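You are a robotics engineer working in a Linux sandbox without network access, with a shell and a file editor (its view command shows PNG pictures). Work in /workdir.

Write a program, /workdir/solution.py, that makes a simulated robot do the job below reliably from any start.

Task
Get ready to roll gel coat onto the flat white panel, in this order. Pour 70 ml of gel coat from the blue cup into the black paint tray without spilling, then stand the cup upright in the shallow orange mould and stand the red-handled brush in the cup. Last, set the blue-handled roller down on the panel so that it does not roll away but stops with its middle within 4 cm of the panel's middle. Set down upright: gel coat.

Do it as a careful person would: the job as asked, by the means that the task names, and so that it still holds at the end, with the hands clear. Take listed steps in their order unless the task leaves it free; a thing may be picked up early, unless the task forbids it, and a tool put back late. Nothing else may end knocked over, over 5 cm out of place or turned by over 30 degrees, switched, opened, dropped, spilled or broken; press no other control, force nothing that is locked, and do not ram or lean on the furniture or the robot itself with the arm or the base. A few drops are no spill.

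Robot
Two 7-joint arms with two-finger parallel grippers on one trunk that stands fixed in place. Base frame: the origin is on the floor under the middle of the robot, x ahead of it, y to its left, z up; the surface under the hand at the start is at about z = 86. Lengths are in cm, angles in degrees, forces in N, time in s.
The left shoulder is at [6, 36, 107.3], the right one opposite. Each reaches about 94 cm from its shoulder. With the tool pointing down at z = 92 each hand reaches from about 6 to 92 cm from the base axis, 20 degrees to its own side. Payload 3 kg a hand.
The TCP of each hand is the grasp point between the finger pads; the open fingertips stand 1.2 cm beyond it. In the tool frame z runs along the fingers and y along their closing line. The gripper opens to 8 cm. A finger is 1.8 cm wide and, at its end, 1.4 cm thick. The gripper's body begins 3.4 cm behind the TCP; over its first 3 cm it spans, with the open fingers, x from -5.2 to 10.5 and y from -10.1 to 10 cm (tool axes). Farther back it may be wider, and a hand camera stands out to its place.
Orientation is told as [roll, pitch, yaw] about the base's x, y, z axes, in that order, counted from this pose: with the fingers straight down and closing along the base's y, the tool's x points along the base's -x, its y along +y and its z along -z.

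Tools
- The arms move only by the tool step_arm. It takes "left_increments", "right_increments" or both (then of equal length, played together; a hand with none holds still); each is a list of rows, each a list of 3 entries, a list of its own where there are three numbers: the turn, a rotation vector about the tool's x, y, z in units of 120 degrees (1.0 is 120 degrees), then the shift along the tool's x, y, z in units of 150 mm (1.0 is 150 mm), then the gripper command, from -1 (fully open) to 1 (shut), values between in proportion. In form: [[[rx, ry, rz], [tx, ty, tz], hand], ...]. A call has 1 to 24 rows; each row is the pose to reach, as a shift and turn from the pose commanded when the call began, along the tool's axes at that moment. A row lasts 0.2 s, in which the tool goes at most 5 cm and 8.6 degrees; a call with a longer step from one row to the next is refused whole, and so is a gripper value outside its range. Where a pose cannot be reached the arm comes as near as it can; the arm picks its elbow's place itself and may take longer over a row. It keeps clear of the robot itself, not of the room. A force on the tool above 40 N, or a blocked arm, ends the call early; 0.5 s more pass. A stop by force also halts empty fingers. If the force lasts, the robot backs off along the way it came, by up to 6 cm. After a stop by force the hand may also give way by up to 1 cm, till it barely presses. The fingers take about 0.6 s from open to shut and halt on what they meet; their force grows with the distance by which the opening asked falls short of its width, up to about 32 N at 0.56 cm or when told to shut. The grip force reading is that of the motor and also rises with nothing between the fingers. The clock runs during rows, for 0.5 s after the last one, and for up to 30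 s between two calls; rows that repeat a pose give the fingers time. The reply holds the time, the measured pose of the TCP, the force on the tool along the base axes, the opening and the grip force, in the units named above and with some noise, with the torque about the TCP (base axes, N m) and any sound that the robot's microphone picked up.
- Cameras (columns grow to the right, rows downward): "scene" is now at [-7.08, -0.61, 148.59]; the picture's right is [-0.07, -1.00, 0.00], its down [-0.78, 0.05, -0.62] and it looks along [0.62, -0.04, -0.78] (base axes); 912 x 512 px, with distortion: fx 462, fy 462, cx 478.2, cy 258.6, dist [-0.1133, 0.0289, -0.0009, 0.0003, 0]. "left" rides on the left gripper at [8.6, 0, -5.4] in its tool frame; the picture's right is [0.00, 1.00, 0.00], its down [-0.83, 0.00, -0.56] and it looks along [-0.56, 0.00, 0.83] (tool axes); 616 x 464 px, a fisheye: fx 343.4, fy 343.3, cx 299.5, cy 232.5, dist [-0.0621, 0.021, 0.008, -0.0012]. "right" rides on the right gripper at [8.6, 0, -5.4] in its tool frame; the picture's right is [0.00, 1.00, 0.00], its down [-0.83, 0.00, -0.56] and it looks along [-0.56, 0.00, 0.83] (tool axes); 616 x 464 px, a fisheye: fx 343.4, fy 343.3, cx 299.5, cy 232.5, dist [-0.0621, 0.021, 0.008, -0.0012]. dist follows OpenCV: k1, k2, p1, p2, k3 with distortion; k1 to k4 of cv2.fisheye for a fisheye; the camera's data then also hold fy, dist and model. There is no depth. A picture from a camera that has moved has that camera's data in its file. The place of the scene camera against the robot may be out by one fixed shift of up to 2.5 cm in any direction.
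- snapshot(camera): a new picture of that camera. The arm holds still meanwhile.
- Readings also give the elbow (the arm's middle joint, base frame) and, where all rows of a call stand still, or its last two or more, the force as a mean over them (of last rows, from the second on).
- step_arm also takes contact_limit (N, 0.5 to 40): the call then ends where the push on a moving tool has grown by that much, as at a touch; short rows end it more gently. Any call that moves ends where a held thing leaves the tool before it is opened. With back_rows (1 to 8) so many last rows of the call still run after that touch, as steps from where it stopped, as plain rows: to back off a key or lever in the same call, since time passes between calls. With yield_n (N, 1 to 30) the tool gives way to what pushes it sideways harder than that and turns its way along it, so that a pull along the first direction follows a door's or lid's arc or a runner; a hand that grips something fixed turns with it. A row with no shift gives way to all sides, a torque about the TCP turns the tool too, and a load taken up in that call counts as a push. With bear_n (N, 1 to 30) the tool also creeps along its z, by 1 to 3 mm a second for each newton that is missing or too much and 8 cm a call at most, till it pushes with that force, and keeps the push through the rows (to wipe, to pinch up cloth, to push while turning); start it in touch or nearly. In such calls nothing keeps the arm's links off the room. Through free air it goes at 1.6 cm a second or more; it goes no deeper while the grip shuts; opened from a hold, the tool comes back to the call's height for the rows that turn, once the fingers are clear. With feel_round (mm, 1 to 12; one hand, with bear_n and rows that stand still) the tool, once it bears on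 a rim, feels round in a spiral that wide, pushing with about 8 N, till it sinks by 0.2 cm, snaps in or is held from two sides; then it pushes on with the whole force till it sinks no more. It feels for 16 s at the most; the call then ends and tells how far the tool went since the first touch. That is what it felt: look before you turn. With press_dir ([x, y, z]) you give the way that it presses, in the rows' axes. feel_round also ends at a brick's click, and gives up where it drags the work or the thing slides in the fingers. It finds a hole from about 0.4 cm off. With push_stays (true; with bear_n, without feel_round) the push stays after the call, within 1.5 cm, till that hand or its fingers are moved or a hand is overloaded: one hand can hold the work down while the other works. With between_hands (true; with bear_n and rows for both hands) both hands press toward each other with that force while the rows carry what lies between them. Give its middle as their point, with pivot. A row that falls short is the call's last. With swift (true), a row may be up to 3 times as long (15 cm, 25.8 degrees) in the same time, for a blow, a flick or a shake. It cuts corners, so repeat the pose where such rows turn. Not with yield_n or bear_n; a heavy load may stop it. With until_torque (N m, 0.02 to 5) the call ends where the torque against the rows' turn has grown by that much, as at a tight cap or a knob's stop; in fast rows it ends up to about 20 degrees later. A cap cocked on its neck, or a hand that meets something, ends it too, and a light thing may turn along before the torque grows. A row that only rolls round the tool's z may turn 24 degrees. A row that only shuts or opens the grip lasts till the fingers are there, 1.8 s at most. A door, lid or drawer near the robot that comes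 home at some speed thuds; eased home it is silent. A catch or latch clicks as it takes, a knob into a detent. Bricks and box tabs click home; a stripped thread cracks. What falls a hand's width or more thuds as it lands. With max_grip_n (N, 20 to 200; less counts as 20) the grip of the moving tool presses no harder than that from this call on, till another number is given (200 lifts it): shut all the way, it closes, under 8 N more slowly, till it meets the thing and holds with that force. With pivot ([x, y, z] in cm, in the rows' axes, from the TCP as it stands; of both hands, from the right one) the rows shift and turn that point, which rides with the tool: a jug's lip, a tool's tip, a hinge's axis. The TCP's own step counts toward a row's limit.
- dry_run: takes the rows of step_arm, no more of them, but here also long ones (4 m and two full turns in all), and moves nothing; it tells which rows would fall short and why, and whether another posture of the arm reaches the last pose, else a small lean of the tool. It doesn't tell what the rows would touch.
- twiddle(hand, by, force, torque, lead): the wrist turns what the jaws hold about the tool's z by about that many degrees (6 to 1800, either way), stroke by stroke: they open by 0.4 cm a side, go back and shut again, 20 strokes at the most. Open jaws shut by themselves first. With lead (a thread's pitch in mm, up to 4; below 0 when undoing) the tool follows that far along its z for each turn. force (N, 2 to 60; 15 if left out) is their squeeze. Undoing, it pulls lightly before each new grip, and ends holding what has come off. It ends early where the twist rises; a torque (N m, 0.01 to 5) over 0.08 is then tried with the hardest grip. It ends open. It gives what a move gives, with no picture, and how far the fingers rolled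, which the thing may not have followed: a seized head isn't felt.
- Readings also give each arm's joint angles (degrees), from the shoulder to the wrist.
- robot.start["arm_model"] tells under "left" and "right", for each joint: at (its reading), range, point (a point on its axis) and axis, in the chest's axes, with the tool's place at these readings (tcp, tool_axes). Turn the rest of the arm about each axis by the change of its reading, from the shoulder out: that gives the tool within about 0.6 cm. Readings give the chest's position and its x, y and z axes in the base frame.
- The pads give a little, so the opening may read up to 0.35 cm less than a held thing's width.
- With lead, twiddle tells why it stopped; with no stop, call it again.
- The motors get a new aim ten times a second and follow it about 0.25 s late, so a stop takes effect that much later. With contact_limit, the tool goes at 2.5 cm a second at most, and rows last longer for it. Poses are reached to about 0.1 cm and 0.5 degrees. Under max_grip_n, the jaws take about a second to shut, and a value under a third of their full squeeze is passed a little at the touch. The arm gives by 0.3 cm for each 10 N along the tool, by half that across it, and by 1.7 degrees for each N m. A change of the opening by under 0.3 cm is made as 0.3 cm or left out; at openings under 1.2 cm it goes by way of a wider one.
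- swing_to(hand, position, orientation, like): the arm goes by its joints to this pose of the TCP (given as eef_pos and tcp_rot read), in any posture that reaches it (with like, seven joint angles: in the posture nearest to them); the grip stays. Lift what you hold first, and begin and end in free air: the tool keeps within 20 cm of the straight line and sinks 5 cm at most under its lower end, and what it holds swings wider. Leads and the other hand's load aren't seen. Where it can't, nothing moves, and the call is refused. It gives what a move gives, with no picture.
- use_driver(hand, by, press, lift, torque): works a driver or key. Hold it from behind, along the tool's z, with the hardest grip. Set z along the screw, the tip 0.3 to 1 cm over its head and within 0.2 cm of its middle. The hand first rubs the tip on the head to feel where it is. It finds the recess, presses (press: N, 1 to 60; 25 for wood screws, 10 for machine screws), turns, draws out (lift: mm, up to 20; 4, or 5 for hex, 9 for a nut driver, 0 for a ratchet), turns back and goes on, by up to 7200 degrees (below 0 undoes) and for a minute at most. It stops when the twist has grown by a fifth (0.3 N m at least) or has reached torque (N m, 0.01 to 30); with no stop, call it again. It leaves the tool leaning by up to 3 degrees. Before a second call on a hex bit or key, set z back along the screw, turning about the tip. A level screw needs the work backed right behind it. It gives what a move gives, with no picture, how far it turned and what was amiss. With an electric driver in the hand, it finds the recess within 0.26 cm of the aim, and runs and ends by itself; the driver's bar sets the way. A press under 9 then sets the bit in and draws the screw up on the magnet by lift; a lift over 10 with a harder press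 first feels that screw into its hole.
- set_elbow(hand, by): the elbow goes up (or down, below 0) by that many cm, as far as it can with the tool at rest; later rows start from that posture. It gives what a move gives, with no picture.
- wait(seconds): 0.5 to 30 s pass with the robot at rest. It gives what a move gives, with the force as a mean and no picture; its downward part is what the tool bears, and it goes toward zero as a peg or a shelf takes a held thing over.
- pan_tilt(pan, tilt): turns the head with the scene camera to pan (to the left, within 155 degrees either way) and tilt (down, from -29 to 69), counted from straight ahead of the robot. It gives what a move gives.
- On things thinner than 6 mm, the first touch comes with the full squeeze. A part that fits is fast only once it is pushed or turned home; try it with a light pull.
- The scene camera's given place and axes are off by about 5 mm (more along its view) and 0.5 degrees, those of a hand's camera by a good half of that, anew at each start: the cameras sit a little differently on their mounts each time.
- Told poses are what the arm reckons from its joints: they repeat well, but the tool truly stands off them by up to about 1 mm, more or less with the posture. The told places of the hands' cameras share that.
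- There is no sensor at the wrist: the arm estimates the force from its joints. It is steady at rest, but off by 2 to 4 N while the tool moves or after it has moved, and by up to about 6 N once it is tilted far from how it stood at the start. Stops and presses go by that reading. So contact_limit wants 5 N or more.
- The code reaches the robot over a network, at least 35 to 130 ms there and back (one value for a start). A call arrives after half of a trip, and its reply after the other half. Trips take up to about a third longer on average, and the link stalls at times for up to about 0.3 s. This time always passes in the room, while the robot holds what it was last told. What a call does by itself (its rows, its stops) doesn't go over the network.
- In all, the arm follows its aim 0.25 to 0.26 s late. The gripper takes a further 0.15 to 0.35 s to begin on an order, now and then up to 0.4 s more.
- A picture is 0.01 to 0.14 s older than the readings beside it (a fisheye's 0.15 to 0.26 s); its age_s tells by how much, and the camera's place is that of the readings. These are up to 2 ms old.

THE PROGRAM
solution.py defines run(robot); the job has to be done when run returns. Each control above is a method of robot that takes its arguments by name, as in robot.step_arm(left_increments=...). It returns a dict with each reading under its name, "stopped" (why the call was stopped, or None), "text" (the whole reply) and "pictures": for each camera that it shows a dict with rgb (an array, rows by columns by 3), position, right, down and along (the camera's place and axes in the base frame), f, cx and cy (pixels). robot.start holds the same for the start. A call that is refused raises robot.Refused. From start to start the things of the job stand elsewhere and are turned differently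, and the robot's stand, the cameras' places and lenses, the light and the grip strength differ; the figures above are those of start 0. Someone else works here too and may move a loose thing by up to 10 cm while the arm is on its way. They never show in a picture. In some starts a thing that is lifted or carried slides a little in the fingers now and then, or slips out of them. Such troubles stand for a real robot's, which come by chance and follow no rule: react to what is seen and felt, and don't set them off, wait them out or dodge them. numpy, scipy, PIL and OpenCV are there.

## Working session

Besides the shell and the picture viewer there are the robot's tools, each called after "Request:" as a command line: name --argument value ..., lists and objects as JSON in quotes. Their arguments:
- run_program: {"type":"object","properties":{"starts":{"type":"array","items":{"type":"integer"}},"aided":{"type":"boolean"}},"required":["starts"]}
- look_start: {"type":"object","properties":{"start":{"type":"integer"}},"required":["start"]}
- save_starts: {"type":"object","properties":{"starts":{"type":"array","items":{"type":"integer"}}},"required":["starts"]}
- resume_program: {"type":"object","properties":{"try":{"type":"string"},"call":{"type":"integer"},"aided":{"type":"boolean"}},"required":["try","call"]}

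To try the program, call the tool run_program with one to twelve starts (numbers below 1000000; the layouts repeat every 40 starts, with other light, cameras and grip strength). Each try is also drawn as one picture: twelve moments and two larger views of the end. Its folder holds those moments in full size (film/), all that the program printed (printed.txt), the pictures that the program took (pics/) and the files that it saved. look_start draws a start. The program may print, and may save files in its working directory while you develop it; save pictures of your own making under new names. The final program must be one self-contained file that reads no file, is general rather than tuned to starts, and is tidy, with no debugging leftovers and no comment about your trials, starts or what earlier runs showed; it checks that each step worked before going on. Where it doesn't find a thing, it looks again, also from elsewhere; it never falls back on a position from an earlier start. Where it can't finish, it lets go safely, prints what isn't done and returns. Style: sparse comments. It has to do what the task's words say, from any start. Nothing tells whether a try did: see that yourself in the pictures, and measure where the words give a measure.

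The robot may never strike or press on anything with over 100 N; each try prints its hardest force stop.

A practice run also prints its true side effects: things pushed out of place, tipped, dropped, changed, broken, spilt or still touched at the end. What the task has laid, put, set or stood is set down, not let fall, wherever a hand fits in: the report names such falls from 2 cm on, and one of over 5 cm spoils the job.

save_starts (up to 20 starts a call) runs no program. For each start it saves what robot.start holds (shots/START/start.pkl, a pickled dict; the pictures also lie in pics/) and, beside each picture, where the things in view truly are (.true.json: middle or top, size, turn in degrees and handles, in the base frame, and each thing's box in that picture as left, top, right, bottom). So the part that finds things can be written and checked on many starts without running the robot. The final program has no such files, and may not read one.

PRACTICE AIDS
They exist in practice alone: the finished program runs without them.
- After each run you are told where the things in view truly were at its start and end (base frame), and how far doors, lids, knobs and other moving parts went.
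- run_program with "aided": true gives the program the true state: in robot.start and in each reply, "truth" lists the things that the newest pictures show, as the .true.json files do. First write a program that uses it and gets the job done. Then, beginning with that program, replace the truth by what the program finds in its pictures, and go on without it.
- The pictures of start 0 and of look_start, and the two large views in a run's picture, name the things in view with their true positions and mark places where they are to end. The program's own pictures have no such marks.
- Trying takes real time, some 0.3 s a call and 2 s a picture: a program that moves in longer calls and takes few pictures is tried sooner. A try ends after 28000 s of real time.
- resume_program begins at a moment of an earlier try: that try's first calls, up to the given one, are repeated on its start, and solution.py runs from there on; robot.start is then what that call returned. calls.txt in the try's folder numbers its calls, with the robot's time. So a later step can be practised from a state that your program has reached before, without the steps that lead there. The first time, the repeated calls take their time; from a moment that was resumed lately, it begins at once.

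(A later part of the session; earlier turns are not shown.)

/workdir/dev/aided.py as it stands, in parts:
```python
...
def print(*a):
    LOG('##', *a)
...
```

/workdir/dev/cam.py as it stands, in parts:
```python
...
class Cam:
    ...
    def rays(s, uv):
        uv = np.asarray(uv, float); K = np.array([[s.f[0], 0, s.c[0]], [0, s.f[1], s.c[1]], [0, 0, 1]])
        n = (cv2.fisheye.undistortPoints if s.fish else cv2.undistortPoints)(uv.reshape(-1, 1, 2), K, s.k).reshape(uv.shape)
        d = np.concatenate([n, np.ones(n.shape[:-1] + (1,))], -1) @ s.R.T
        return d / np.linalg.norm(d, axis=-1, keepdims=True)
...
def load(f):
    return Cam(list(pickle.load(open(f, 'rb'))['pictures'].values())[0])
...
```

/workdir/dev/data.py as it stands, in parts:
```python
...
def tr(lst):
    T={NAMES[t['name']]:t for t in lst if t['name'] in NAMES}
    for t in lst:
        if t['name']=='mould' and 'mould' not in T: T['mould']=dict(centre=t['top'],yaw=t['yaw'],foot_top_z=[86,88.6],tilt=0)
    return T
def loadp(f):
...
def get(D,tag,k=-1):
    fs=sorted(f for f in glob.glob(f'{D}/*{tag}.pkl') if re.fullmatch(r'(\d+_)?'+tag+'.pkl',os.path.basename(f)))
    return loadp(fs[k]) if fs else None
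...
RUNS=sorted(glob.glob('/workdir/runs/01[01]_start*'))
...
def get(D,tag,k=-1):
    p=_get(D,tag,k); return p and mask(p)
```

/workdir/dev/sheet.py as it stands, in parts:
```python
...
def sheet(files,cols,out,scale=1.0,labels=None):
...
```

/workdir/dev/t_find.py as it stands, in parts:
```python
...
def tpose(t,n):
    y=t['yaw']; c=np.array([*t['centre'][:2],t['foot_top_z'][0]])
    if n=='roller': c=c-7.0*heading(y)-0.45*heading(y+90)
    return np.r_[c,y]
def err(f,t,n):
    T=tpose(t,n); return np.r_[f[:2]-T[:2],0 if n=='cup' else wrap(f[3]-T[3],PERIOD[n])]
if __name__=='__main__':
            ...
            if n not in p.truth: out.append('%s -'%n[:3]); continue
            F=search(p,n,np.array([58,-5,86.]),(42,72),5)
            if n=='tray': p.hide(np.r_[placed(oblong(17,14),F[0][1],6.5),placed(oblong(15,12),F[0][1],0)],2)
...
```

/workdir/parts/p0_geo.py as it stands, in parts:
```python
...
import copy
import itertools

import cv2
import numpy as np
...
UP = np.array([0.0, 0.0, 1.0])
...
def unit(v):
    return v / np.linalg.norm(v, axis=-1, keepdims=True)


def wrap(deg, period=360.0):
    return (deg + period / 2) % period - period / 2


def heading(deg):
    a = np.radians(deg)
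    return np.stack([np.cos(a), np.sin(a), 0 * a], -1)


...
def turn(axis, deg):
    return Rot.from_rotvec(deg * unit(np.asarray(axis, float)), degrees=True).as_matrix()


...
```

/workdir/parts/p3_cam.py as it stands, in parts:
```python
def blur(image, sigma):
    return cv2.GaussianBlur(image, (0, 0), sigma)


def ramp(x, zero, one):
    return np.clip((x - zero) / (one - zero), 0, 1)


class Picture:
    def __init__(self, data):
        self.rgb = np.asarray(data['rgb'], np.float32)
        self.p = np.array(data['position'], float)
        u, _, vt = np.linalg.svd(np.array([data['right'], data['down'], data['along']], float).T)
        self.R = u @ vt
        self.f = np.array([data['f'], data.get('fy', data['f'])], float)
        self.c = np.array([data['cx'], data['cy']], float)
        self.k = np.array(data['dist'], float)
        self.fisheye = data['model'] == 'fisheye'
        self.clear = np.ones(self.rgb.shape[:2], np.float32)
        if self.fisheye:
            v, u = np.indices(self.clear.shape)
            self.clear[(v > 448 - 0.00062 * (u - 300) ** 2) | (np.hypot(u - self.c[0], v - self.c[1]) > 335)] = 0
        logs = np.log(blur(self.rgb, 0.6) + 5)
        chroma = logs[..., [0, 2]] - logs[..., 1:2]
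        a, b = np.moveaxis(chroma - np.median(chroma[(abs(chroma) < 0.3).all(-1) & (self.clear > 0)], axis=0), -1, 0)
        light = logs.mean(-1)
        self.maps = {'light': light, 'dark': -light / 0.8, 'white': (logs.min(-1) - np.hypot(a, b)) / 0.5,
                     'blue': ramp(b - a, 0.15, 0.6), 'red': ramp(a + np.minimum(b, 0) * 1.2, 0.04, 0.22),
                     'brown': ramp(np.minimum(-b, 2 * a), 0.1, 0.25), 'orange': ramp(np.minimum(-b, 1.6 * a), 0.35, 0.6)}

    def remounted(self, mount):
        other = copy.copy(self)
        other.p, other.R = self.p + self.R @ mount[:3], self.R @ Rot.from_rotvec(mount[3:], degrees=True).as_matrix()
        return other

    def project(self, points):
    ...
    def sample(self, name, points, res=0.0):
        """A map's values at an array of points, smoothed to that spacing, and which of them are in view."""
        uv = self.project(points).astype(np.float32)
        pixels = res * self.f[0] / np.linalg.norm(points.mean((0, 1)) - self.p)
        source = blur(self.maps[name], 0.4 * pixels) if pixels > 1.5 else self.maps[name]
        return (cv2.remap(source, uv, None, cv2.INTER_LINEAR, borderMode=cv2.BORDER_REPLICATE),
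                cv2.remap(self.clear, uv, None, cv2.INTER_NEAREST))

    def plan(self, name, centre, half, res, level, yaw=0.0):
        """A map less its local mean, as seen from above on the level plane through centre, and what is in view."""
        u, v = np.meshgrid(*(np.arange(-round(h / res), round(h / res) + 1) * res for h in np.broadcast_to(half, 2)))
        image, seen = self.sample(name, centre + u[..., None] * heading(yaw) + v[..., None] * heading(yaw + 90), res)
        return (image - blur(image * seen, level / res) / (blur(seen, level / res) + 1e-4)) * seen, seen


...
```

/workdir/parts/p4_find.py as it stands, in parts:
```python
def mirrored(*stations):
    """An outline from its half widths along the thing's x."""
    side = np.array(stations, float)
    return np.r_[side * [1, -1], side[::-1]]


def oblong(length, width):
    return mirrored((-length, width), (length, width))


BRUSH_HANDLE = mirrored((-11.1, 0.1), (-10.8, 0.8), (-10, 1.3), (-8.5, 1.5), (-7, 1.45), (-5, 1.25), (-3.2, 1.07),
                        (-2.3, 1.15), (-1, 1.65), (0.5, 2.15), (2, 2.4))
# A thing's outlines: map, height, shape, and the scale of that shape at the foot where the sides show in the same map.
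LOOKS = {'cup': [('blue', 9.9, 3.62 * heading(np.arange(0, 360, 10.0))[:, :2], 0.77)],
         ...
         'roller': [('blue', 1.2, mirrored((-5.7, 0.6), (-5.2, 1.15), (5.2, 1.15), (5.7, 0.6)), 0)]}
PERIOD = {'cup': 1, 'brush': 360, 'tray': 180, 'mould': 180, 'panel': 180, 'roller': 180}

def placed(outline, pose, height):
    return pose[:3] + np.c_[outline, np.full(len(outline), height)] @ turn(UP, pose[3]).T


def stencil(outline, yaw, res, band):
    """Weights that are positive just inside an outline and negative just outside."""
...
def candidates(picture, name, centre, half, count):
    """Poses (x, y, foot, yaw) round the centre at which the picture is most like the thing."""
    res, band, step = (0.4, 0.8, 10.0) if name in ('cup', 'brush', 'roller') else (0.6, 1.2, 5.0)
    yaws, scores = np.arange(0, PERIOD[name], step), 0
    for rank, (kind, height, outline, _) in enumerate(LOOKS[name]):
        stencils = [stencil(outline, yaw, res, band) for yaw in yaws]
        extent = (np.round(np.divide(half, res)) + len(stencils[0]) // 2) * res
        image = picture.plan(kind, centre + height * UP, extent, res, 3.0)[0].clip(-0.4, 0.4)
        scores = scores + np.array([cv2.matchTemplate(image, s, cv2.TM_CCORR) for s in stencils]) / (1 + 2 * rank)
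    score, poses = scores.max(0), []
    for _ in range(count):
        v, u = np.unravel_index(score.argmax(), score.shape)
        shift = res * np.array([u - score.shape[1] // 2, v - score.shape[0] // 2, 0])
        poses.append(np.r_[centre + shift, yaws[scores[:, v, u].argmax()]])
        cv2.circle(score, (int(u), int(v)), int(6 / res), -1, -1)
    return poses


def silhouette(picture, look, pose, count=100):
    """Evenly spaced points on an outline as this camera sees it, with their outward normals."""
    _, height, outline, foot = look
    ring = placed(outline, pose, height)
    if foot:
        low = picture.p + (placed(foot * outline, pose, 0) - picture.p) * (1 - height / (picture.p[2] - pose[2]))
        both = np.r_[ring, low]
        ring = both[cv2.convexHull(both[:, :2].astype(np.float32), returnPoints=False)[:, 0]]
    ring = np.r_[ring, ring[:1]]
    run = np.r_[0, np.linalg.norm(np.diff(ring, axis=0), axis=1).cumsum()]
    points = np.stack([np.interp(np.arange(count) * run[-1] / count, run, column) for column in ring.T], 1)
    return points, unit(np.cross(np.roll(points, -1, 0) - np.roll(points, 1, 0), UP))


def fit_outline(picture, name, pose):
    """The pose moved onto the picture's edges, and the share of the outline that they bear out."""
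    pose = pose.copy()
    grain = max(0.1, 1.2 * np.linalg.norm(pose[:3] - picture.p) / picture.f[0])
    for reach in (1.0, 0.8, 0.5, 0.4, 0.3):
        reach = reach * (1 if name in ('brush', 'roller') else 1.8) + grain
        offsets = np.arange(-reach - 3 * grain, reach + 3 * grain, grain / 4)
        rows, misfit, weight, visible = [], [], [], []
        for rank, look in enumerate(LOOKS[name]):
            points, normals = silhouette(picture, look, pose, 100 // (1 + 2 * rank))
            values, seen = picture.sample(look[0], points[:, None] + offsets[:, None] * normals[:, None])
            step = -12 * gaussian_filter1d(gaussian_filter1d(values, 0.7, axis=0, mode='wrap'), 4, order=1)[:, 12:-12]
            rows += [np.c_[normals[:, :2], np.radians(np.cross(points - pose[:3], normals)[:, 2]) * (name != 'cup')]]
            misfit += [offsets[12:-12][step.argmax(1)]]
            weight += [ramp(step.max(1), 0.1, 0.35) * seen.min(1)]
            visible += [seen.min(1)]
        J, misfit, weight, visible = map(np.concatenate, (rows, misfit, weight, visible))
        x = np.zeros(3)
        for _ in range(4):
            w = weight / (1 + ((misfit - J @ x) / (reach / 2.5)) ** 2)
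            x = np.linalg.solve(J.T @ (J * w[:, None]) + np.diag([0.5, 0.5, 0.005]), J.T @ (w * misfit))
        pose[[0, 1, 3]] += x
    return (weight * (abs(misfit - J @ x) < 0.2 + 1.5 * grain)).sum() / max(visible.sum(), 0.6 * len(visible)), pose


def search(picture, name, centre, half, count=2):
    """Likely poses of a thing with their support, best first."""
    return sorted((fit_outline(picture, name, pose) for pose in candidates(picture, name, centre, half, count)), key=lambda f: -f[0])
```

View /workdir/dev/a.png

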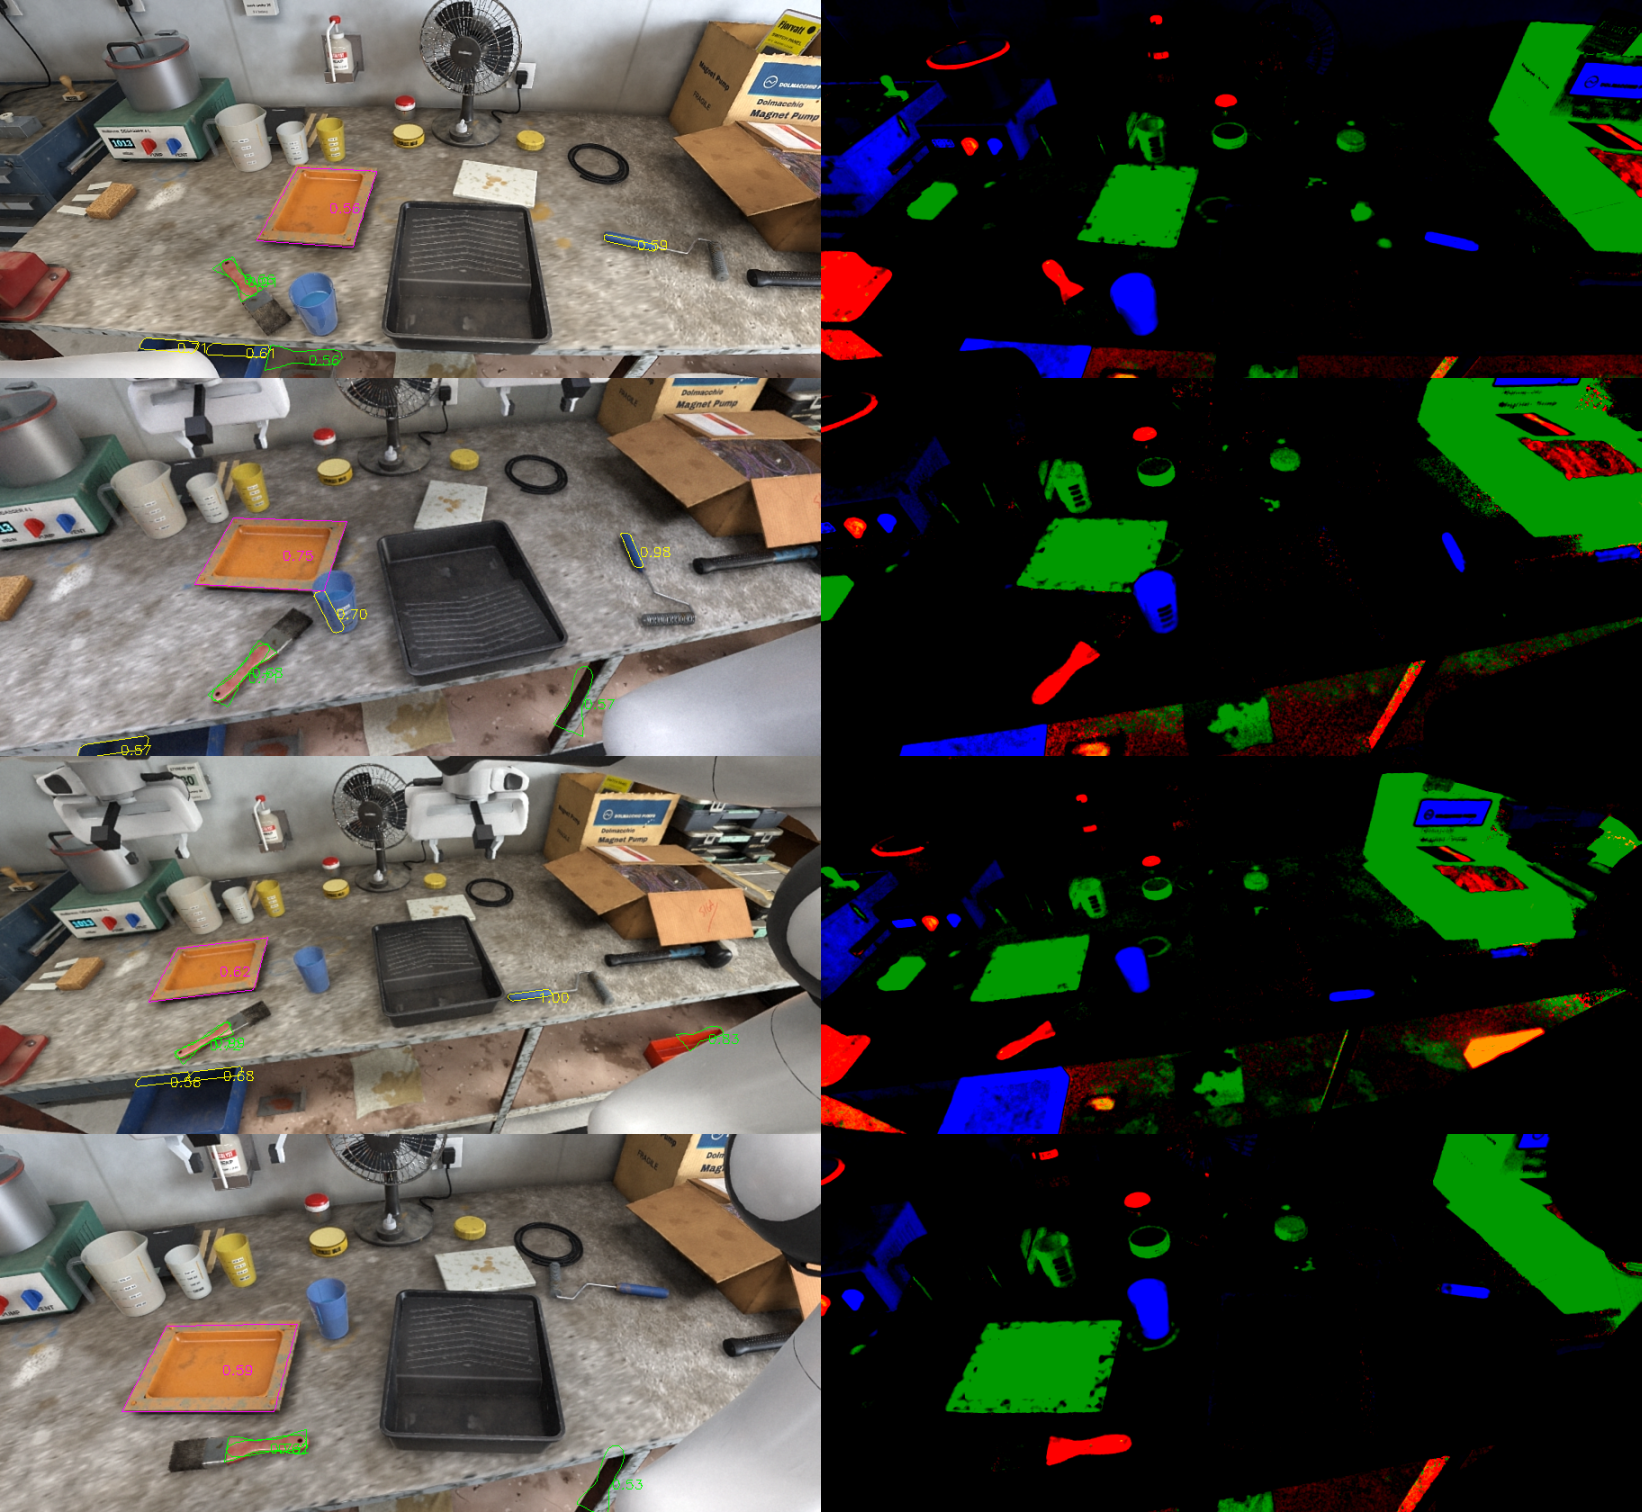

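```bash
cd /workdir; python - <<'E'
s=open('/workdir/parts/p4_find.py').read()
old=s[s.index("# A thing's outlines"):s.index("PERIOD =")]
new='''ROLLER_HANDLE = mirrored((-5.7, 0.6), (-5.2, 1.15), (5.2, 1.15), (5.7, 0.6))
# An outline at a height in one of a picture's maps; foot scales it where the sides show too, radius rounds its edge.
Look = namedtuple('Look', 'kind height outline foot radius', defaults=(0, 0))
LOOKS = {'cup': [Look('blue', 9.9, 3.62 * heading(np.arange(0, 360, 10.0))[:, :2], foot=0.77)],
         'tray': [Look('dark', 6.4, oblong(17, 14), foot=0.88)],
         'mould': [Look('brown', 2.6, oblong(13.8, 10.8)), Look('orange', 2.6, oblong(11.3, 8.3))],
         'panel': [Look('white', 1.2, oblong(7.5, 10))],
         'brush': [Look('red', 0.9, BRUSH_HANDLE, radius=0.8), Look('dark', 0.9, mirrored((2, 2.5), (11.2, 2.55)), radius=0.7)],
         'roller': [Look('blue', 1.2, ROLLER_HANDLE, radius=1.15)]}
'''
s=s.replace(old,new)
s=s.replace('''    for rank, (kind, height, outline, _) in enumerate(LOOKS[name]):
        stencils = [stencil(outline, yaw, res, band) for yaw in yaws]''','''    for rank, look in enumerate(LOOKS[name]):
        stencils = [stencil(look.outline * [1, 1 + look.radius / 5], yaw, res, band) for yaw in yaws]''')
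s=s.replace("picture.plan(kind, centre + height * UP,","picture.plan(look.kind, centre + look.height * UP,")
s=s.replace("(0.4, 0.8, 10.0)","(0.4, 1.1, 10.0)")
old=s[s.index("    _, height, outline, foot = look"):s.index("        both = np.r_[ring, low]")]
new='''    ring = placed(look.outline, pose, look.height)
    if look.foot:
        low = picture.p + (placed(look.foot * look.outline, pose, 0) - picture.p) * (1 - look.height / (picture.p[2] - pose[2]))
'''
s=s.replace(old,new)
s=s.replace('''    return points, unit(np.cross(np.roll(points, -1, 0) - np.roll(points, 1, 0), UP))
''','''    normals, rays = unit(np.cross(np.roll(points, -1, 0) - np.roll(points, 1, 0), UP)), points - picture.p
    slant = (normals * rays).sum(1, keepdims=True) / rays[:, 2:]
    return points + look.radius * (np.hypot(1, slant) - 1) * normals, normals
''').replace("picture.sample(look[0],","picture.sample(look.kind,")
open('/workdir/parts/p4_find.py','w').write(s)
s=open('/workdir/parts/p0_geo.py').read()
s=s.replace("import itertools\n","import itertools\nfrom collections import namedtuple\n")
open('/workdir/parts/p0_geo.py','w').write(s)
s=open('/workdir/parts/p3_cam.py').read()
s=s.replace("ramp(np.minimum(-b, 2 * a), 0.1, 0.25)","ramp(np.minimum(-b, 3 * a), 0.06, 0.2)")
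open('/workdir/parts/p3_cam.py','w').write(s)
E
python dev/t_find.py | awk 'NR<8 || NR>27 || /!/'
cat > dev/t_hand.py <<'E'
exec(open('dev/t_find.py').read().split("if __name__")[0])
M=pickle.load(open('dev/mounts.pkl','rb'))
for n,tags in (('cup',('cal0','cal1','cal2','cup_pre','cup_in_mould')),('tray',('tray','over_tray')),('mould',('mould','mould_pre','cup_in_mould')),('panel',('panel','panel_end')),('brush',('brush','brush_pre','brush_near')),('roller',('rcal0','rcal2','roller_pre','roller_near','roller_left','panel_end'))):
    for tag in tags:
        out=[]
        for D in RUNS:
            p=get(D,tag)
            if p is None or n not in p.truth: out.append('-'.ljust(24)); continue
            m=M.get((D,p.side)); 
            if m is not None: p=p.remounted(m*[1,1,1,1,1,1])
            T=tpose(p.truth[n],n); 
            if n=='roller' and T[2]<85: T[2]=86
            F=search(p,n,T[:3]+[2,-1,0],11,3); e=err(F[0][1],p.truth[n],n)
            if n in('brush','roller'): e[:2]=e[:2]@turn(UP,T[3])[:2,:2]
            out.append('%.2f/%.2f %4.1f %4.1f %4.1f'%(F[0][0],max([s for s,f in F if np.linalg.norm(f[:2]-F[0][1][:2])>2],default=0),*e))
        print(n[:3],tag[-9:].ljust(9),'|'.join(out))
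E
python dev/t_hand.py
```

```text
start2 cup  0.97/0.41 2.9, 0 | tra  0.78/0.50 3.2,-0 | mou  0.61/0.34 4.1, 1 | pan  0.90/0.69 3.5,-0 | bru  0.93/0.67 3.8, 0 | rol  1.00/0.72 2.7,-1
start0 cup  0.99/0.45 2.1, 0 | tra  0.83/0.62 2.3, 1 | mou  0.77/0.50 2.0, 1 | pan  1.00/0.58 2.5, 1 | bru  0.95/0.68 1.7, 1 | rol  1.00/0.62 2.4,-1
start1 cup  0.93/0.32 0.4, 0 | tra  0.87/0.38 0.1, 1 | mou  0.66/0.33 0.6, 1 | pan  1.00/0.67 0.4, 1 | bru  0.96/0.72 0.9,-0 | rol  0.89/0.57 1.8, 1
start14 cup  0.96/0.31 1.0, 0 | tra  0.89/0.51 0.8, 0 | mou  0.59/0.35 1.5, 0 | pan  1.00/0.54 0.9,-0 | bru  0.81/0.67 1.3, 0 | rol  0.99/0.73 2.4,-6
start18 cup  1.00/0.42 2.0, 0 | tra  0.78/0.65 1.5, 0 | mou  0.55/0.35 2.0, 1 | pan  0.97/0.64 2.3, 0 | bru  0.98/0.76 1.4, 1 | rol  1.00/0.73 2.0,-0
start4 cup  0.96/0.31 2.3, 0 | tra  0.61/0.44 2.3, 1 | mou  0.52/0.30 3.1, 0 | pan  0.79/0.58 2.5,-0 | bru  0.98/0.66 1.6, 2 | rol  1.00/0.68 2.5,-1
start6 cup  1.00/0.40 2.7, 0 | tra  0.63/0.57 2.9, 1 | mou  0.49/0.31 3.1, 1 | pan  0.96/0.58 3.4, 1 | bru  0.98/0.66 2.4, 1 | rol ! 0.00/0.87 ------
0.5666779765376339
cup cal0      1.00/0.07 -0.1  0.1  0.0|1.00/0.02 -0.0  0.0  0.0|1.00/0.06 -0.1  0.1  0.0|0.97/0.01  0.0  0.0  0.0|1.00/0.00 -0.1  0.1  0.0|0.97/0.00 -0.2 -0.1  0.0|1.00/0.01  0.0  0.1  0.0
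cup cal1      0.88/0.00  0.0 -0.0  0.0|0.82/0.00  0.0 -0.3  0.0|0.86/0.00 -0.1 -0.0  0.0|0.80/0.00  0.1 -0.0  0.0|0.85/0.00 -0.1 -0.0  0.0|0.87/0.00 -0.2 -0.1  0.0|0.77/0.23  0.1 -0.3  0.0
cup cal2      1.00/0.00 -0.1  0.0  0.0|1.00/0.00 -0.0 -0.1  0.0|1.00/0.07 -0.1  0.0  0.0|1.00/0.00  0.0 -0.0  0.0|1.00/0.00 -0.0  0.1  0.0|1.00/0.10 -0.2 -0.1  0.0|1.00/0.01 -0.0 -0.0  0.0
cup cup_pre   1.00/0.01  0.0 -0.0  0.0|1.00/0.00  0.0 -0.2  0.0|1.00/0.00 -0.0  0.1  0.0|1.00/0.00  0.1 -0.1  0.0|1.00/0.00  0.0  0.1  0.0|1.00/0.08 -0.1 -0.1  0.0|1.00/0.02 -0.0 -0.1  0.0
cup _in_mould 0.29/0.05  1.0 -1.2  0.0|0.27/0.01 -1.5  0.1  0.0|0.27/0.03  0.4 -1.4  0.0|0.25/0.00 -0.9  1.5  0.0|0.21/0.00  1.3 -1.0  0.0|0.94/0.10 -0.1 -0.1  0.0|0.26/0.09  1.2 -1.3  0.0
tra tray      0.68/0.37 -0.3  0.6 -0.0|0.44/0.43  3.2  3.5 89.7|0.59/0.45  1.0  1.4 -1.7|0.50/0.48  0.9  0.9  0.2|0.63/0.38  0.9 -0.2 -1.2|0.53/0.36  0.2  0.7 -1.2|0.50/0.26  0.8  0.7 -0.5
tra over_tray 0.65/0.44  0.3  0.2  1.7|0.34/0.34  1.3  0.8 -11.4|0.75/0.42 -0.7 -0.0 -1.7|0.68/0.30  0.0 -0.2 -0.4|0.56/0.39  0.7 -0.1 -0.9|0.57/0.39  2.6 -2.8 88.8|0.56/0.42 -0.3 -0.0 -0.2
mou mould     0.83/0.47  0.2  0.1 -0.3|0.81/0.49  0.1  0.0 -1.1|0.88/0.48 -0.0  0.1 -1.1|0.84/0.47  0.2  0.1 -0.2|0.80/0.45  0.0 -0.2 -0.6|0.94/0.49  0.0 -0.1 -1.2|0.84/0.49  0.1  0.0 -1.1
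mou mould_pre 0.61/0.33  0.1 -0.1  0.2|0.59/0.35  0.1 -0.0 -0.9|0.70/0.55 -0.0 -0.0 -1.4|0.72/0.56  0.2 -0.2 -0.4|0.62/0.24  0.0 -0.3 -0.6|0.69/0.58 -0.2  0.1 -1.0|0.63/0.34  0.0 -0.1 -0.9
mou _in_mould 0.84/0.51  0.0  0.1 -0.2|0.83/0.49  0.1 -0.0 -1.1|0.82/0.45 -0.1 -0.1 -1.4|0.84/0.42  0.2  0.0 -0.1|0.83/0.47  0.1 -0.1 -0.8|0.90/0.49 -0.1 -0.2 -1.5|0.83/0.47  0.1  0.0 -0.1
pan panel     1.00/0.33 -0.0  0.0 -0.3|1.00/0.47 -0.0 -0.2 -0.3|1.00/0.47  0.1  0.2  0.4|0.63/0.57  1.3 -3.0 89.8|0.50/0.50 -0.2 -0.3 -0.5|1.00/0.44 -0.0  0.0 -0.4|1.00/0.46 -0.1 -0.1 -0.1
pan panel_end 0.67/0.45 -2.5  2.7 89.9|0.88/0.48  0.0  0.0 -0.3|0.89/0.50  0.1  0.0  0.3|0.72/0.40 -0.2  0.1 -0.4|0.38/0.20 -10.4 -5.2 -78.5|1.00/0.26  0.0  0.0 -0.4|0.90/0.41 -0.1 -0.2 -0.1
bru brush     0.94/0.54 -0.3 -0.1  0.4|0.93/0.47 -0.3 -0.0 -0.8|0.89/0.51 -0.3  0.1 -1.3|0.93/0.45 -0.4 -0.0  0.3|0.91/0.47 -0.3 -0.0 -0.4|0.92/0.58 -0.6 -0.2 -0.9|0.91/0.47 -0.3  0.0 -1.0
bru brush_pre 0.94/0.46 -0.4 -0.0  0.4|0.90/0.51 -0.5  0.1 -1.0|0.91/0.44 -0.5 -0.2  0.9|0.94/0.50 -0.5 -0.1  0.1|0.92/0.44 -0.4 -0.1 -0.4|0.90/0.49 -0.6 -0.1  0.6|0.92/0.49 -0.4  0.0 -0.8
bru rush_near 0.95/0.63 -0.5 -0.0  0.0|0.92/0.66 -0.6  0.0 -0.6|0.76/0.33 -0.5 -0.1 -0.8|0.95/0.64 -0.5 -0.1 -0.0|0.59/0.23  1.1 -0.7 -0.8|0.91/0.71 -0.6 -0.1  0.5|0.94/0.52 -0.4 -0.0 -0.6
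rol rcal0     0.95/0.55 -0.2 -0.2 -0.5|0.96/0.55 -0.3 -0.1 -0.8|0.94/0.79 -0.4 -0.1 -0.1|0.95/0.55 -0.5  0.6 -1.3|0.94/0.52 -0.3 -0.0 -0.9|0.97/0.56 -0.0  0.0 -0.5|0.94/0.51 -0.5 -0.1 -0.4
rol rcal2     0.94/0.54 -0.4  0.0 -0.3|0.96/0.50 -0.3 -0.1 -0.6|0.90/0.75 -0.0 -0.4 -0.0|0.94/0.56 -0.6  0.6 -0.9|0.94/0.49 -0.3 -0.1 -0.9|0.97/0.55 -0.0  0.0 -0.2|0.93/0.49 -0.5  0.0 -0.9
rol oller_pre 0.93/0.54 -0.1 -0.1 -0.3|0.25/0.20 -0.8 -1.3 16.1|0.93/0.54 -0.4 -0.4  0.0|0.69/0.44  0.1  0.6 -2.6|0.12/0.10 -6.1 -4.1 75.8|0.96/0.54 -0.0 -0.0 -0.2|0.94/0.50 -0.1 -0.2 -0.7
rol ller_near 0.89/0.51 -0.3 -0.2 -0.5|0.95/0.75 -0.2 -0.2 -1.1|0.92/0.84  0.1 -0.4  0.3|0.75/0.65 -0.0  0.6 -5.2|0.89/0.84 -1.4 -0.1 -1.2|0.92/0.62 -1.3  1.3 -3.2|0.95/0.61 -0.4 -0.1 -0.6
rol ller_left 0.94/0.52  0.3 -0.1 -0.3|0.96/0.59 -0.2 -0.0 -0.5|0.94/0.52 -0.4 -0.2 -0.6|-                       |0.96/0.52 -0.8  0.3 -1.6|0.00/0.00 14.3  5.5 -32.0|0.92/0.51 -0.3 -0.1 -0.2
rol panel_end 0.98/0.54  0.3 -0.1 -0.3|0.96/0.53 -0.2 -0.1 -0.6|0.95/0.55 -0.5 -0.1 -0.5|0.18/0.08  0.3 -10.5 -86.0|0.96/0.55 -0.9  0.3 -1.5|0.00/0.00 -16.3 -1.4 48.1|0.93/0.58 -0.3 -0.0 -0.2
```

```bash
cd /workdir; cat > dev/t_view.py <<'E'
exec(open('dev/t_find.py').read().split("if __name__")[0])
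import sys; sys.path.insert(0,'dev'); from sheet import sheet
M=pickle.load(open('dev/mounts.pkl','rb'))
ims=[]
for a in sys.argv[1:]:
    k,tag,n=a.split(':'); D=RUNS[int(k)]; p=get(D,tag); m=M.get((D,p.side))
    if m is not None: p=p.remounted(m)
    im=(p.rgb[:,:,::-1]*(0.6+0.4*p.clear[...,None])).astype(np.uint8).copy()
    T=tpose(p.truth[n],n); T[2]=max(T[2],86); s,f=search(p,n,T[:3]+[2,-1,0],11,3)[0]
    for pose,col in ((T,(0,255,0)),(f,(255,0,255))):
        for L in LOOKS[n]:
            for u in p.project(silhouette(p,L,pose)[0]): cv2.circle(im,tuple(u.round().astype(int)),1,col,-1)
    cv2.putText(im,a+' %.2f'%s,(5,20),0,0.6,(0,255,255),2); ims.append(im)
sheet(ims,3,'dev/a.png',0.85)
E
python dev/t_view.py 0:cup_in_mould:cup 1:tray:tray 4:tray:tray 3:panel:panel 4:panel:panel 1:brush_near:brush 1:roller_pre:roller 4:roller_pre:roller 4:roller_near:roller
```

```text
(no output)
```

View /workdir/dev/a.png

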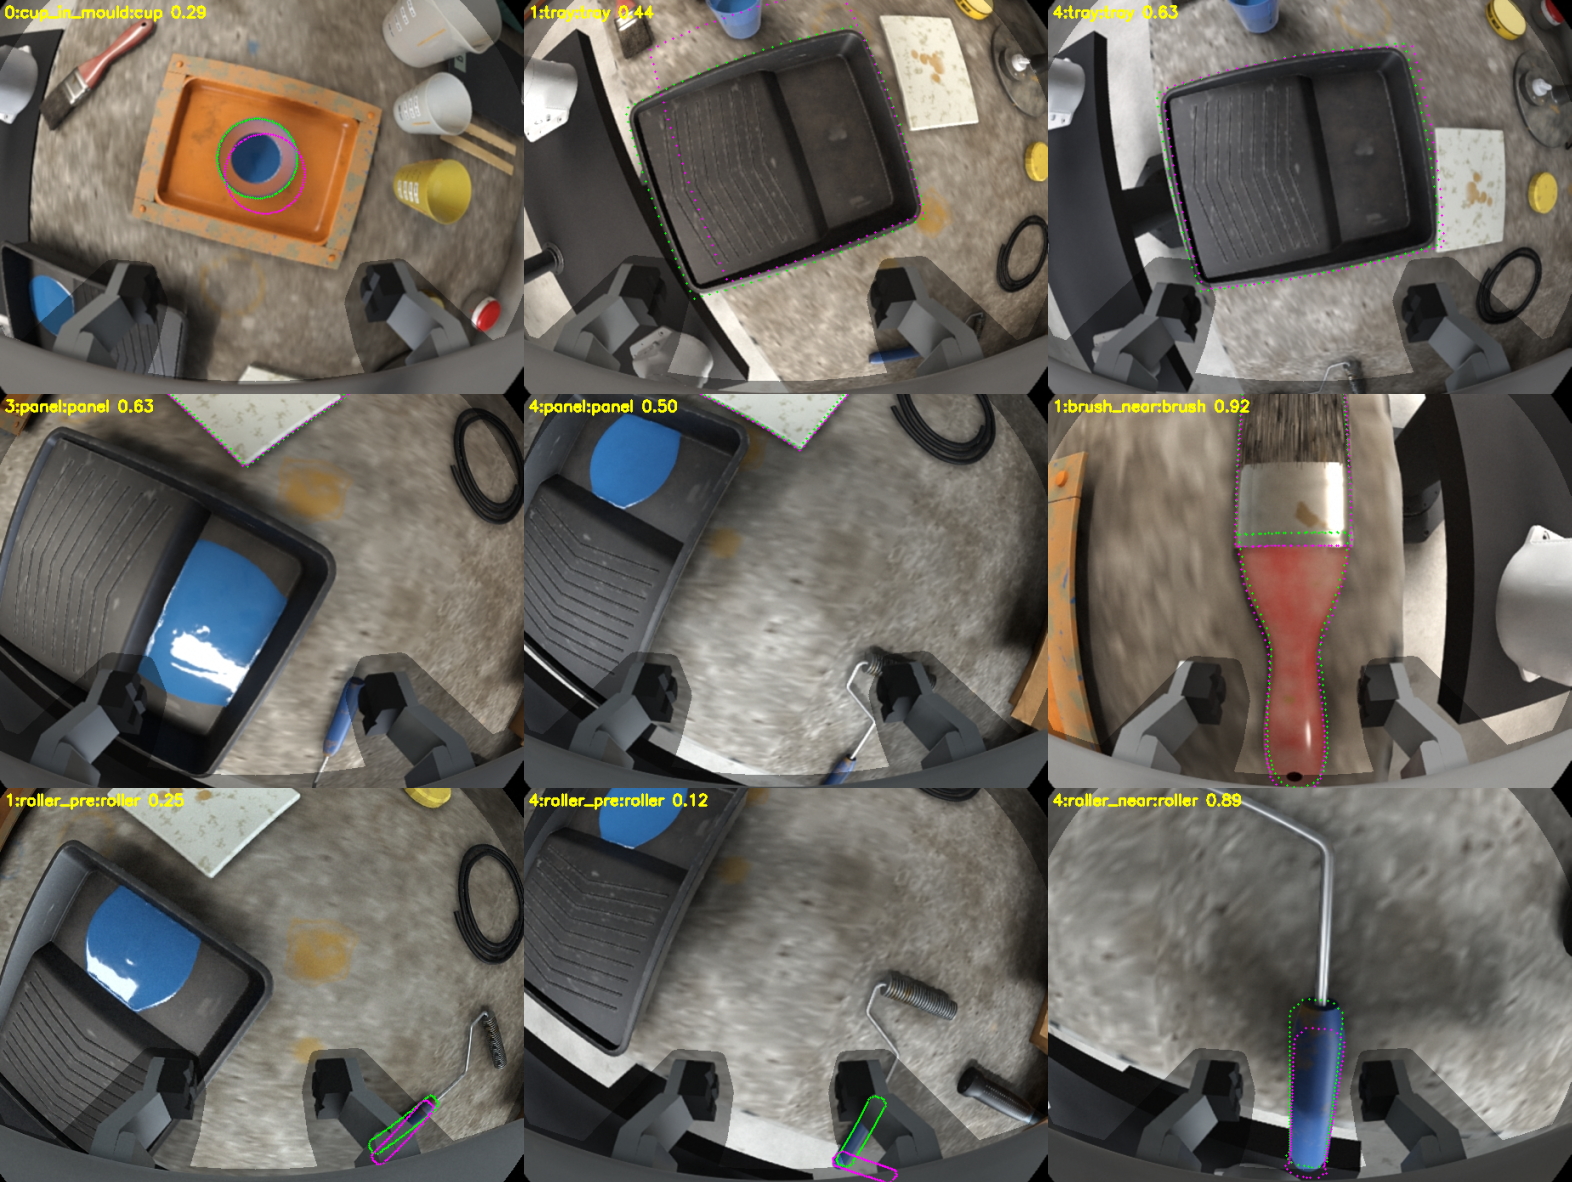

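```bash
cd /workdir; python - <<'E'
s=open('/workdir/parts/p4_find.py').read()
old=s[s.index("BRUSH_HANDLE ="):s.index("ROLLER_HANDLE =")]
new='''BRUSH_HANDLE = mirrored((-11.1, 0.1), (-10.8, 0.8), (-10, 1.3), (-8.5, 1.5), (-7, 1.45), (-5, 1.2), (-3.5, 1.07),
                        (-2.7, 1.15), (-1.4, 1.65), (0.1, 2.15), (1.5, 2.4))
'''
s=s.replace(old,new).replace("mirrored((2, 2.5), (11.2, 2.55))","mirrored((5.4, 2.5), (11.0, 2.55))")
s=s.replace("LOOKS = {'cup': [Look('blue', 9.9, 3.62 * heading(np.arange(0, 360, 10.0))[:, :2], foot=0.77)],","""LOOKS = {'cup': [Look('blue', 9.9, CUP_RIM, foot=0.77)],
         'cup in mould': [Look('cool', 9.9, CUP_RIM, foot=0.77)],""")
s=s.replace("# An outline at a height","CUP_RIM = 3.62 * heading(np.arange(0, 360, 10.0))[:, :2]\n# An outline at a height")
s=s.replace("PERIOD = {'cup': 1, ","PERIOD = {'cup': 1, 'cup in mould': 1, ")
s=s.replace("if name in ('cup', 'brush', 'roller') else (0.6, 1.2, 5.0)","if name not in ('tray', 'mould', 'panel') else (0.6, 1.2, 5.0)").replace("(name != 'cup')","(PERIOD[name] > 1)")
old=s[s.index("    score, poses = scores.max(0), []"):s.index("def silhouette")]
new='''    dy, dx = res * (np.indices(scores.shape[1:]).T - np.array(scores.shape[1:]) // 2).T
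    poses = []
    for _ in range(count):
        k, v, u = np.unravel_index(scores.argmax(), scores.shape)
        poses.append(np.r_[centre + [dx[v, u], dy[v, u], 0], yaws[k]])
        scores[(abs(wrap(yaws - yaws[k], PERIOD[name])) < 45)[:, None, None] & (np.hypot(dx - dx[v, u], dy - dy[v, u]) < 6)] = -9
    return poses


'''
s=s.replace(old,new)
s=s.replace("oblong(17, 14), foot=0.88","mirrored((-16.9, 12.8), (-15.8, 13.9), (15.8, 13.9), (16.9, 12.8)), foot=0.88")
s+='''

def ribs(picture, pose):
    """How ribbed the tray is on the side of its +x."""
    image, seen = picture.plan('light', pose[:3] + 8.5 * heading(pose[3]) + 3.5 * UP, (4, 7), 0.1, 0.5, pose[3])
    return np.median(abs(np.diff(blur(image, 1), axis=1))[seen[:, 1:] > 0]) if seen.mean() > 0.3 else np.nan


def wire(picture, pose):
    """How clearly a thin rod runs on from the roller's handle on the side of its +x."""
    image, seen = picture.plan('light', pose[:3] + 8.8 * heading(pose[3]) + 1.2 * UP, (2.4, 1.2), 0.05, 0.25, pose[3])
    return np.median(image, axis=1)[14:-14].std() if seen.mean() > 0.7 else np.nan
'''
open('/workdir/parts/p4_find.py','w').write(s)
s=open('/workdir/parts/p3_cam.py').read()
s=s.replace("'dark': -light / 0.8,","'dark': -2 * np.exp(np.minimum(light - np.percentile(light, 70), 0)),\n                    ")
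s=s.replace("'blue': ramp(b - a, 0.15, 0.6),","'blue': ramp(b - a, 0.15, 0.6), 'cool': ramp(b - a, -1.0, -0.5) + ramp(b - a, 0.15, 0.6) / 2,\n                    ")
open('/workdir/parts/p3_cam.py','w').write(s)
s=open('/workdir/dev/data.py').read()
s=s.replace("    return T","    if 'cup' in T and T['cup']['foot_top_z'][0]>86.3: T['cup in mould']=T['cup']\n    return T",1)
open('/workdir/dev/data.py','w').write(s)
s=open('/workdir/dev/t_find.py').read()
s=s.replace("0 if n=='cup'","0 if 'cup' in n").replace("(42,72),5)","(42,72),6)")
open('/workdir/dev/t_find.py','w').write(s)
s=open('/workdir/dev/t_hand.py').read()
s=s.replace("'cup_pre','cup_in_mould')),","'cup_pre')),('cup in mould',('cup_in_mould','cup_left','s_cup','s_brush_over')),")
s=s.replace("            if n in('brush','roller')","""            if n in('tray','roller'):
                g=ribs if n=='tray' else wire; f=F[0][1].copy(); f[3]=T[3]+e[2]; extra.append('%.3f/%.3f'%(g(p,f),g(p,f+[0,0,0,180])))
            if n in('brush','roller')""").replace("        out=[]","        out=[]; extra=[]")
s+="        if extra: print(' '*14,'            |'.join(extra))\n"
open('/workdir/dev/t_hand.py','w').write(s)
E
python dev/t_find.py | awk 'NR<8 || NR>27 || /!/' | sed 's/ cup - |//';python dev/t_hand.py | grep -v -e cal -e mou\ 
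```

```text
start2 cup  0.97/0.41 2.9, 0 | tra  0.69/0.47 3.3, 0 | mou  0.61/0.34 4.1, 1 | pan  0.92/0.71 3.5,-1 | bru  0.91/0.68 3.7, 1 | rol  1.00/0.72 2.7,-1
start0 cup  0.99/0.45 2.1, 0 | tra  0.70/0.50 2.2, 0 | mou  0.77/0.48 2.0, 1 | pan  0.99/0.58 2.5, 1 | bru  1.00/0.65 1.5, 1 | rol  1.00/0.63 2.4,-1
start1 cup  0.93/0.32 0.4, 0 | tra  0.75/0.34 0.6,-1 | mou  0.66/0.33 0.6, 1 | pan  1.00/0.67 0.4, 1 | bru  0.89/0.72 0.7, 0 | rol  0.89/0.57 1.8, 1
start14 cup  0.96/0.31 1.0, 0 | tra  0.97/0.38 0.8, 0 | mou  0.59/0.36 1.5, 0 | pan  1.00/0.58 0.9,-0 | bru  0.82/0.71 1.2, 1 | rol  0.99/0.73 2.4,-6
start18 cup  1.00/0.42 2.0, 0 | tra  0.64/0.49 1.9,-0 | mou  0.55/0.45 2.0, 1 | pan  0.97/0.64 2.3, 0 | bru  0.97/0.73 1.2, 1 | rol  1.00/0.73 2.0,-0
start4 cup  0.96/0.31 2.3, 0 | tra  0.67/0.47 2.5, 0 | mou  0.52/0.34 3.1, 0 | pan  0.79/0.58 2.5,-0 | bru  0.96/0.65 1.6, 1 | rol  1.00/0.68 2.5,-1
start6 cup  1.00/0.40 2.7, 0 | tra  0.63/0.51 2.8, 0 | mou  0.49/0.31 3.1, 1 | pan  0.96/0.58 3.4, 1 | bru  0.99/0.68 2.0, 1 | rol ! 0.00/0.87 ------
0.7056232999872278
cup cup_pre   1.00/0.01  0.0 -0.0  0.0|1.00/0.00  0.0 -0.2  0.0|1.00/0.00 -0.0  0.1  0.0|1.00/0.00  0.1 -0.1  0.0|1.00/0.00  0.0  0.1  0.0|1.00/0.08 -0.1 -0.1  0.0|1.00/0.02 -0.0 -0.1  0.0
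cup _in_mould 1.00/0.25 -0.0  0.0  0.0|1.00/0.15  0.0 -0.1  0.0|1.00/0.16 -0.2  0.0  0.0|1.00/0.17  0.0  0.0  0.0|1.00/0.15  0.0  0.0  0.0|1.00/0.20 -0.2 -0.1  0.0|1.00/0.14  0.1 -0.1  0.0
cup cup_left  1.00/0.17 -0.0  0.0  0.0|1.00/0.23 -0.0 -0.1  0.0|1.00/0.15 -0.0  0.2  0.0|1.00/0.25  0.0  0.0  0.0|1.00/0.22 -0.0  0.1  0.0|1.00/0.24 -0.2  0.1  0.0|1.00/0.21 -0.0 -0.1  0.0
cup s_cup     0.66/0.20  1.8  0.8  0.0|0.98/0.18  1.6  0.8  0.0|0.86/0.48  0.1  0.6  0.0|1.00/0.59  1.3 -0.0  0.0|1.00/0.66  2.0  0.3  0.0|0.76/0.17  1.1  1.2  0.0|0.98/0.52  2.3  1.7  0.0
cup rush_over 0.83/0.16  2.5  1.1  0.0|0.67/0.26 -0.3 -0.2  0.0|0.86/0.55  0.1  0.6  0.0|1.00/0.33  1.3  0.0  0.0|1.00/0.66  2.1  0.3  0.0|0.73/0.17  1.0  1.2  0.0|0.95/0.53  2.1  1.6  0.0
tra tray      0.61/0.46  0.4  0.2 -1.1|0.60/0.41  0.1  0.1 -0.8|0.61/0.49  0.8  0.5 -1.8|0.52/0.47  0.5  0.1 -0.8|0.65/0.44  0.7 -0.0 -1.0|0.80/0.42  0.4  0.3 -1.8|0.67/0.44  0.5  0.2 -1.7
               0.012/0.002            |0.014/0.005            |0.013/0.005            |0.014/0.005            |0.014/0.004            |0.015/0.006            |0.013/0.004
tra over_tray 0.63/0.40  0.3  0.2  1.4|0.57/0.53 -0.8  0.1 -0.6|0.82/0.76 -0.6  0.1 -1.6|0.62/0.47  0.1 -0.1 -0.1|0.61/0.49  0.7  0.0 -0.7|0.63/0.54  2.8 -2.6 88.9|0.63/0.61  0.0  0.1 -0.5
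               0.014/0.006            |0.016/0.006            |nan/0.008            |0.012/0.010            |0.016/0.005            |0.004/0.014            |nan/0.006
pan panel     1.00/0.51 -0.0  0.0 -0.3|1.00/0.72 -0.0 -0.2 -0.3|1.00/0.46  0.1  0.2  0.4|0.65/0.63 -0.2  0.2 -0.2|0.50/0.50 -0.2 -0.3 -0.5|1.00/0.49 -0.0  0.0 -0.4|1.00/0.52 -0.1 -0.1 -0.1
pan panel_end 0.96/0.67 -0.5 -0.4 -1.0|0.88/0.32  0.0  0.0 -0.3|0.89/0.50  0.1  0.0  0.3|0.72/0.64 -0.2  0.1 -0.4|0.38/0.27 -10.4 -5.2 -78.5|1.00/0.52  0.0  0.0 -0.4|0.90/0.56 -0.1 -0.2 -0.1
bru brush     0.98/0.55  0.0 -0.1  0.5|0.93/0.48  0.0 -0.0 -0.9|0.87/0.54  0.1  0.1 -1.1|0.96/0.46 -0.1 -0.0  0.2|0.92/0.50 -0.0 -0.0 -0.4|0.95/0.58 -0.2 -0.2 -0.9|0.93/0.48  0.0  0.0 -1.0
bru brush_pre 0.96/0.48 -0.1  0.0  0.4|0.95/0.55 -0.2  0.1 -1.0|0.83/0.45 -0.0 -0.2  0.4|0.97/0.51 -0.1 -0.1  0.0|0.92/0.46 -0.0 -0.1 -0.4|0.96/0.47 -0.2 -0.0  0.5|0.99/0.50 -0.1  0.0 -0.8
bru rush_near 0.98/0.67 -0.0 -0.0  0.1|1.00/0.49 -0.1  0.0 -0.7|0.81/0.34  0.0 -0.1 -0.4|0.99/0.68  0.0 -0.1 -0.0|0.70/0.21  1.6 -0.8 -0.7|0.99/0.69 -0.2 -0.1  0.4|0.99/0.59  0.0 -0.0 -0.6
               0.217/0.008            |0.237/0.007            |0.211/nan            |0.226/0.004            |0.130/0.001            |0.133/0.009            |0.181/0.004
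               0.197/0.006            |0.198/0.007            |0.193/nan            |0.218/0.003            |0.126/0.002            |0.138/0.007            |0.185/0.004
rol oller_pre 0.93/0.54 -0.1 -0.1 -0.3|0.25/0.23 -0.8 -1.3 16.1|0.93/0.54 -0.4 -0.4  0.0|0.69/0.44  0.1  0.6 -2.6|0.13/0.12 -3.2 -3.7 -64.5|0.96/0.54 -0.0 -0.0 -0.2|0.94/0.50 -0.1 -0.2 -0.7
               0.281/0.008            |0.006/nan            |0.199/0.005            |nan/0.004            |nan/0.001            |0.164/0.006            |0.130/0.004
rol ller_near 0.89/0.51 -0.3 -0.2 -0.5|0.95/0.75 -0.2 -0.2 -1.1|0.92/0.84  0.1 -0.4  0.3|0.75/0.65 -0.0  0.6 -5.2|0.89/0.84 -1.4 -0.1 -1.2|0.92/0.62 -1.3  1.3 -3.2|0.95/0.61 -0.4 -0.1 -0.6
               0.272/0.008            |0.186/nan            |0.238/nan            |0.217/0.004            |0.339/nan            |nan/nan            |0.060/nan
rol ller_left 0.94/0.52  0.3 -0.1 -0.3|0.96/0.59 -0.2 -0.0 -0.5|0.94/0.54 -0.4 -0.2 -0.6|-                       |0.96/0.52 -0.8  0.3 -1.6|0.00/0.00 14.3  5.5 -32.0|0.92/0.51 -0.3 -0.1 -0.2
               0.214/0.006            |0.207/nan            |0.165/0.004            |0.190/0.004            |nan/nan            |0.137/0.003
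rol panel_end 0.98/0.54  0.3 -0.1 -0.3|0.96/0.53 -0.2 -0.1 -0.6|0.95/0.55 -0.5 -0.1 -0.5|0.18/0.10  0.3 -10.5 -86.0|0.96/0.55 -0.9  0.3 -1.5|0.00/0.00 -16.3 -1.4 48.1|0.93/0.58 -0.3 -0.0 -0.2
               0.164/0.007            |0.129/0.006            |0.152/0.004            |0.004/nan            |0.190/0.003            |nan/0.006            |0.160/0.002
```

```bash
cd /workdir; cat > dev/t_tray.py <<'E'
exec(open('dev/t_find.py').read().split("if __name__")[0])
import sys; sys.path.insert(0,'dev'); from sheet import sheet
M=pickle.load(open('dev/mounts.pkl','rb'))
ims=[]
for k,tag in ((1,'tray'),(3,'tray'),(0,'over_tray'),(5,'over_tray'),(2,'over_tray'),(0,'s_over_tray')):
    D=RUNS[k]; p=get(D,tag); m=M.get((D,p.side))
    if m is not None: p=p.remounted(m)
    T=tpose(p.truth['tray'],'tray'); res=0.08
    u,v=np.meshgrid(np.arange(-21,21,res),np.arange(-18,18,res))
    uv=p.project(T[:3]+6.4*UP+u[...,None]*heading(T[3])+v[...,None]*heading(T[3]+90)).astype(np.float32)
    im=np.clip(cv2.remap(p.rgb,uv,None,cv2.INTER_LINEAR)[:,:,::-1]*1.3,0,255).astype(np.uint8).copy()
    for x in np.arange(-17,17.1,1):
        for y in (-14,14): cv2.circle(im,(int((x+21)/res),int((y+18)/res)),1,(0,255,0),-1)
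    for y in np.arange(-14,14.1,1):
        for x in (-17,17): cv2.circle(im,(int((x+21)/res),int((y+18)/res)),1,(0,255,0),-1)
    ims.append(im)
sheet(ims,3,'dev/a.png',1)
E
python dev/t_tray.py
```

```text
(no output)
```

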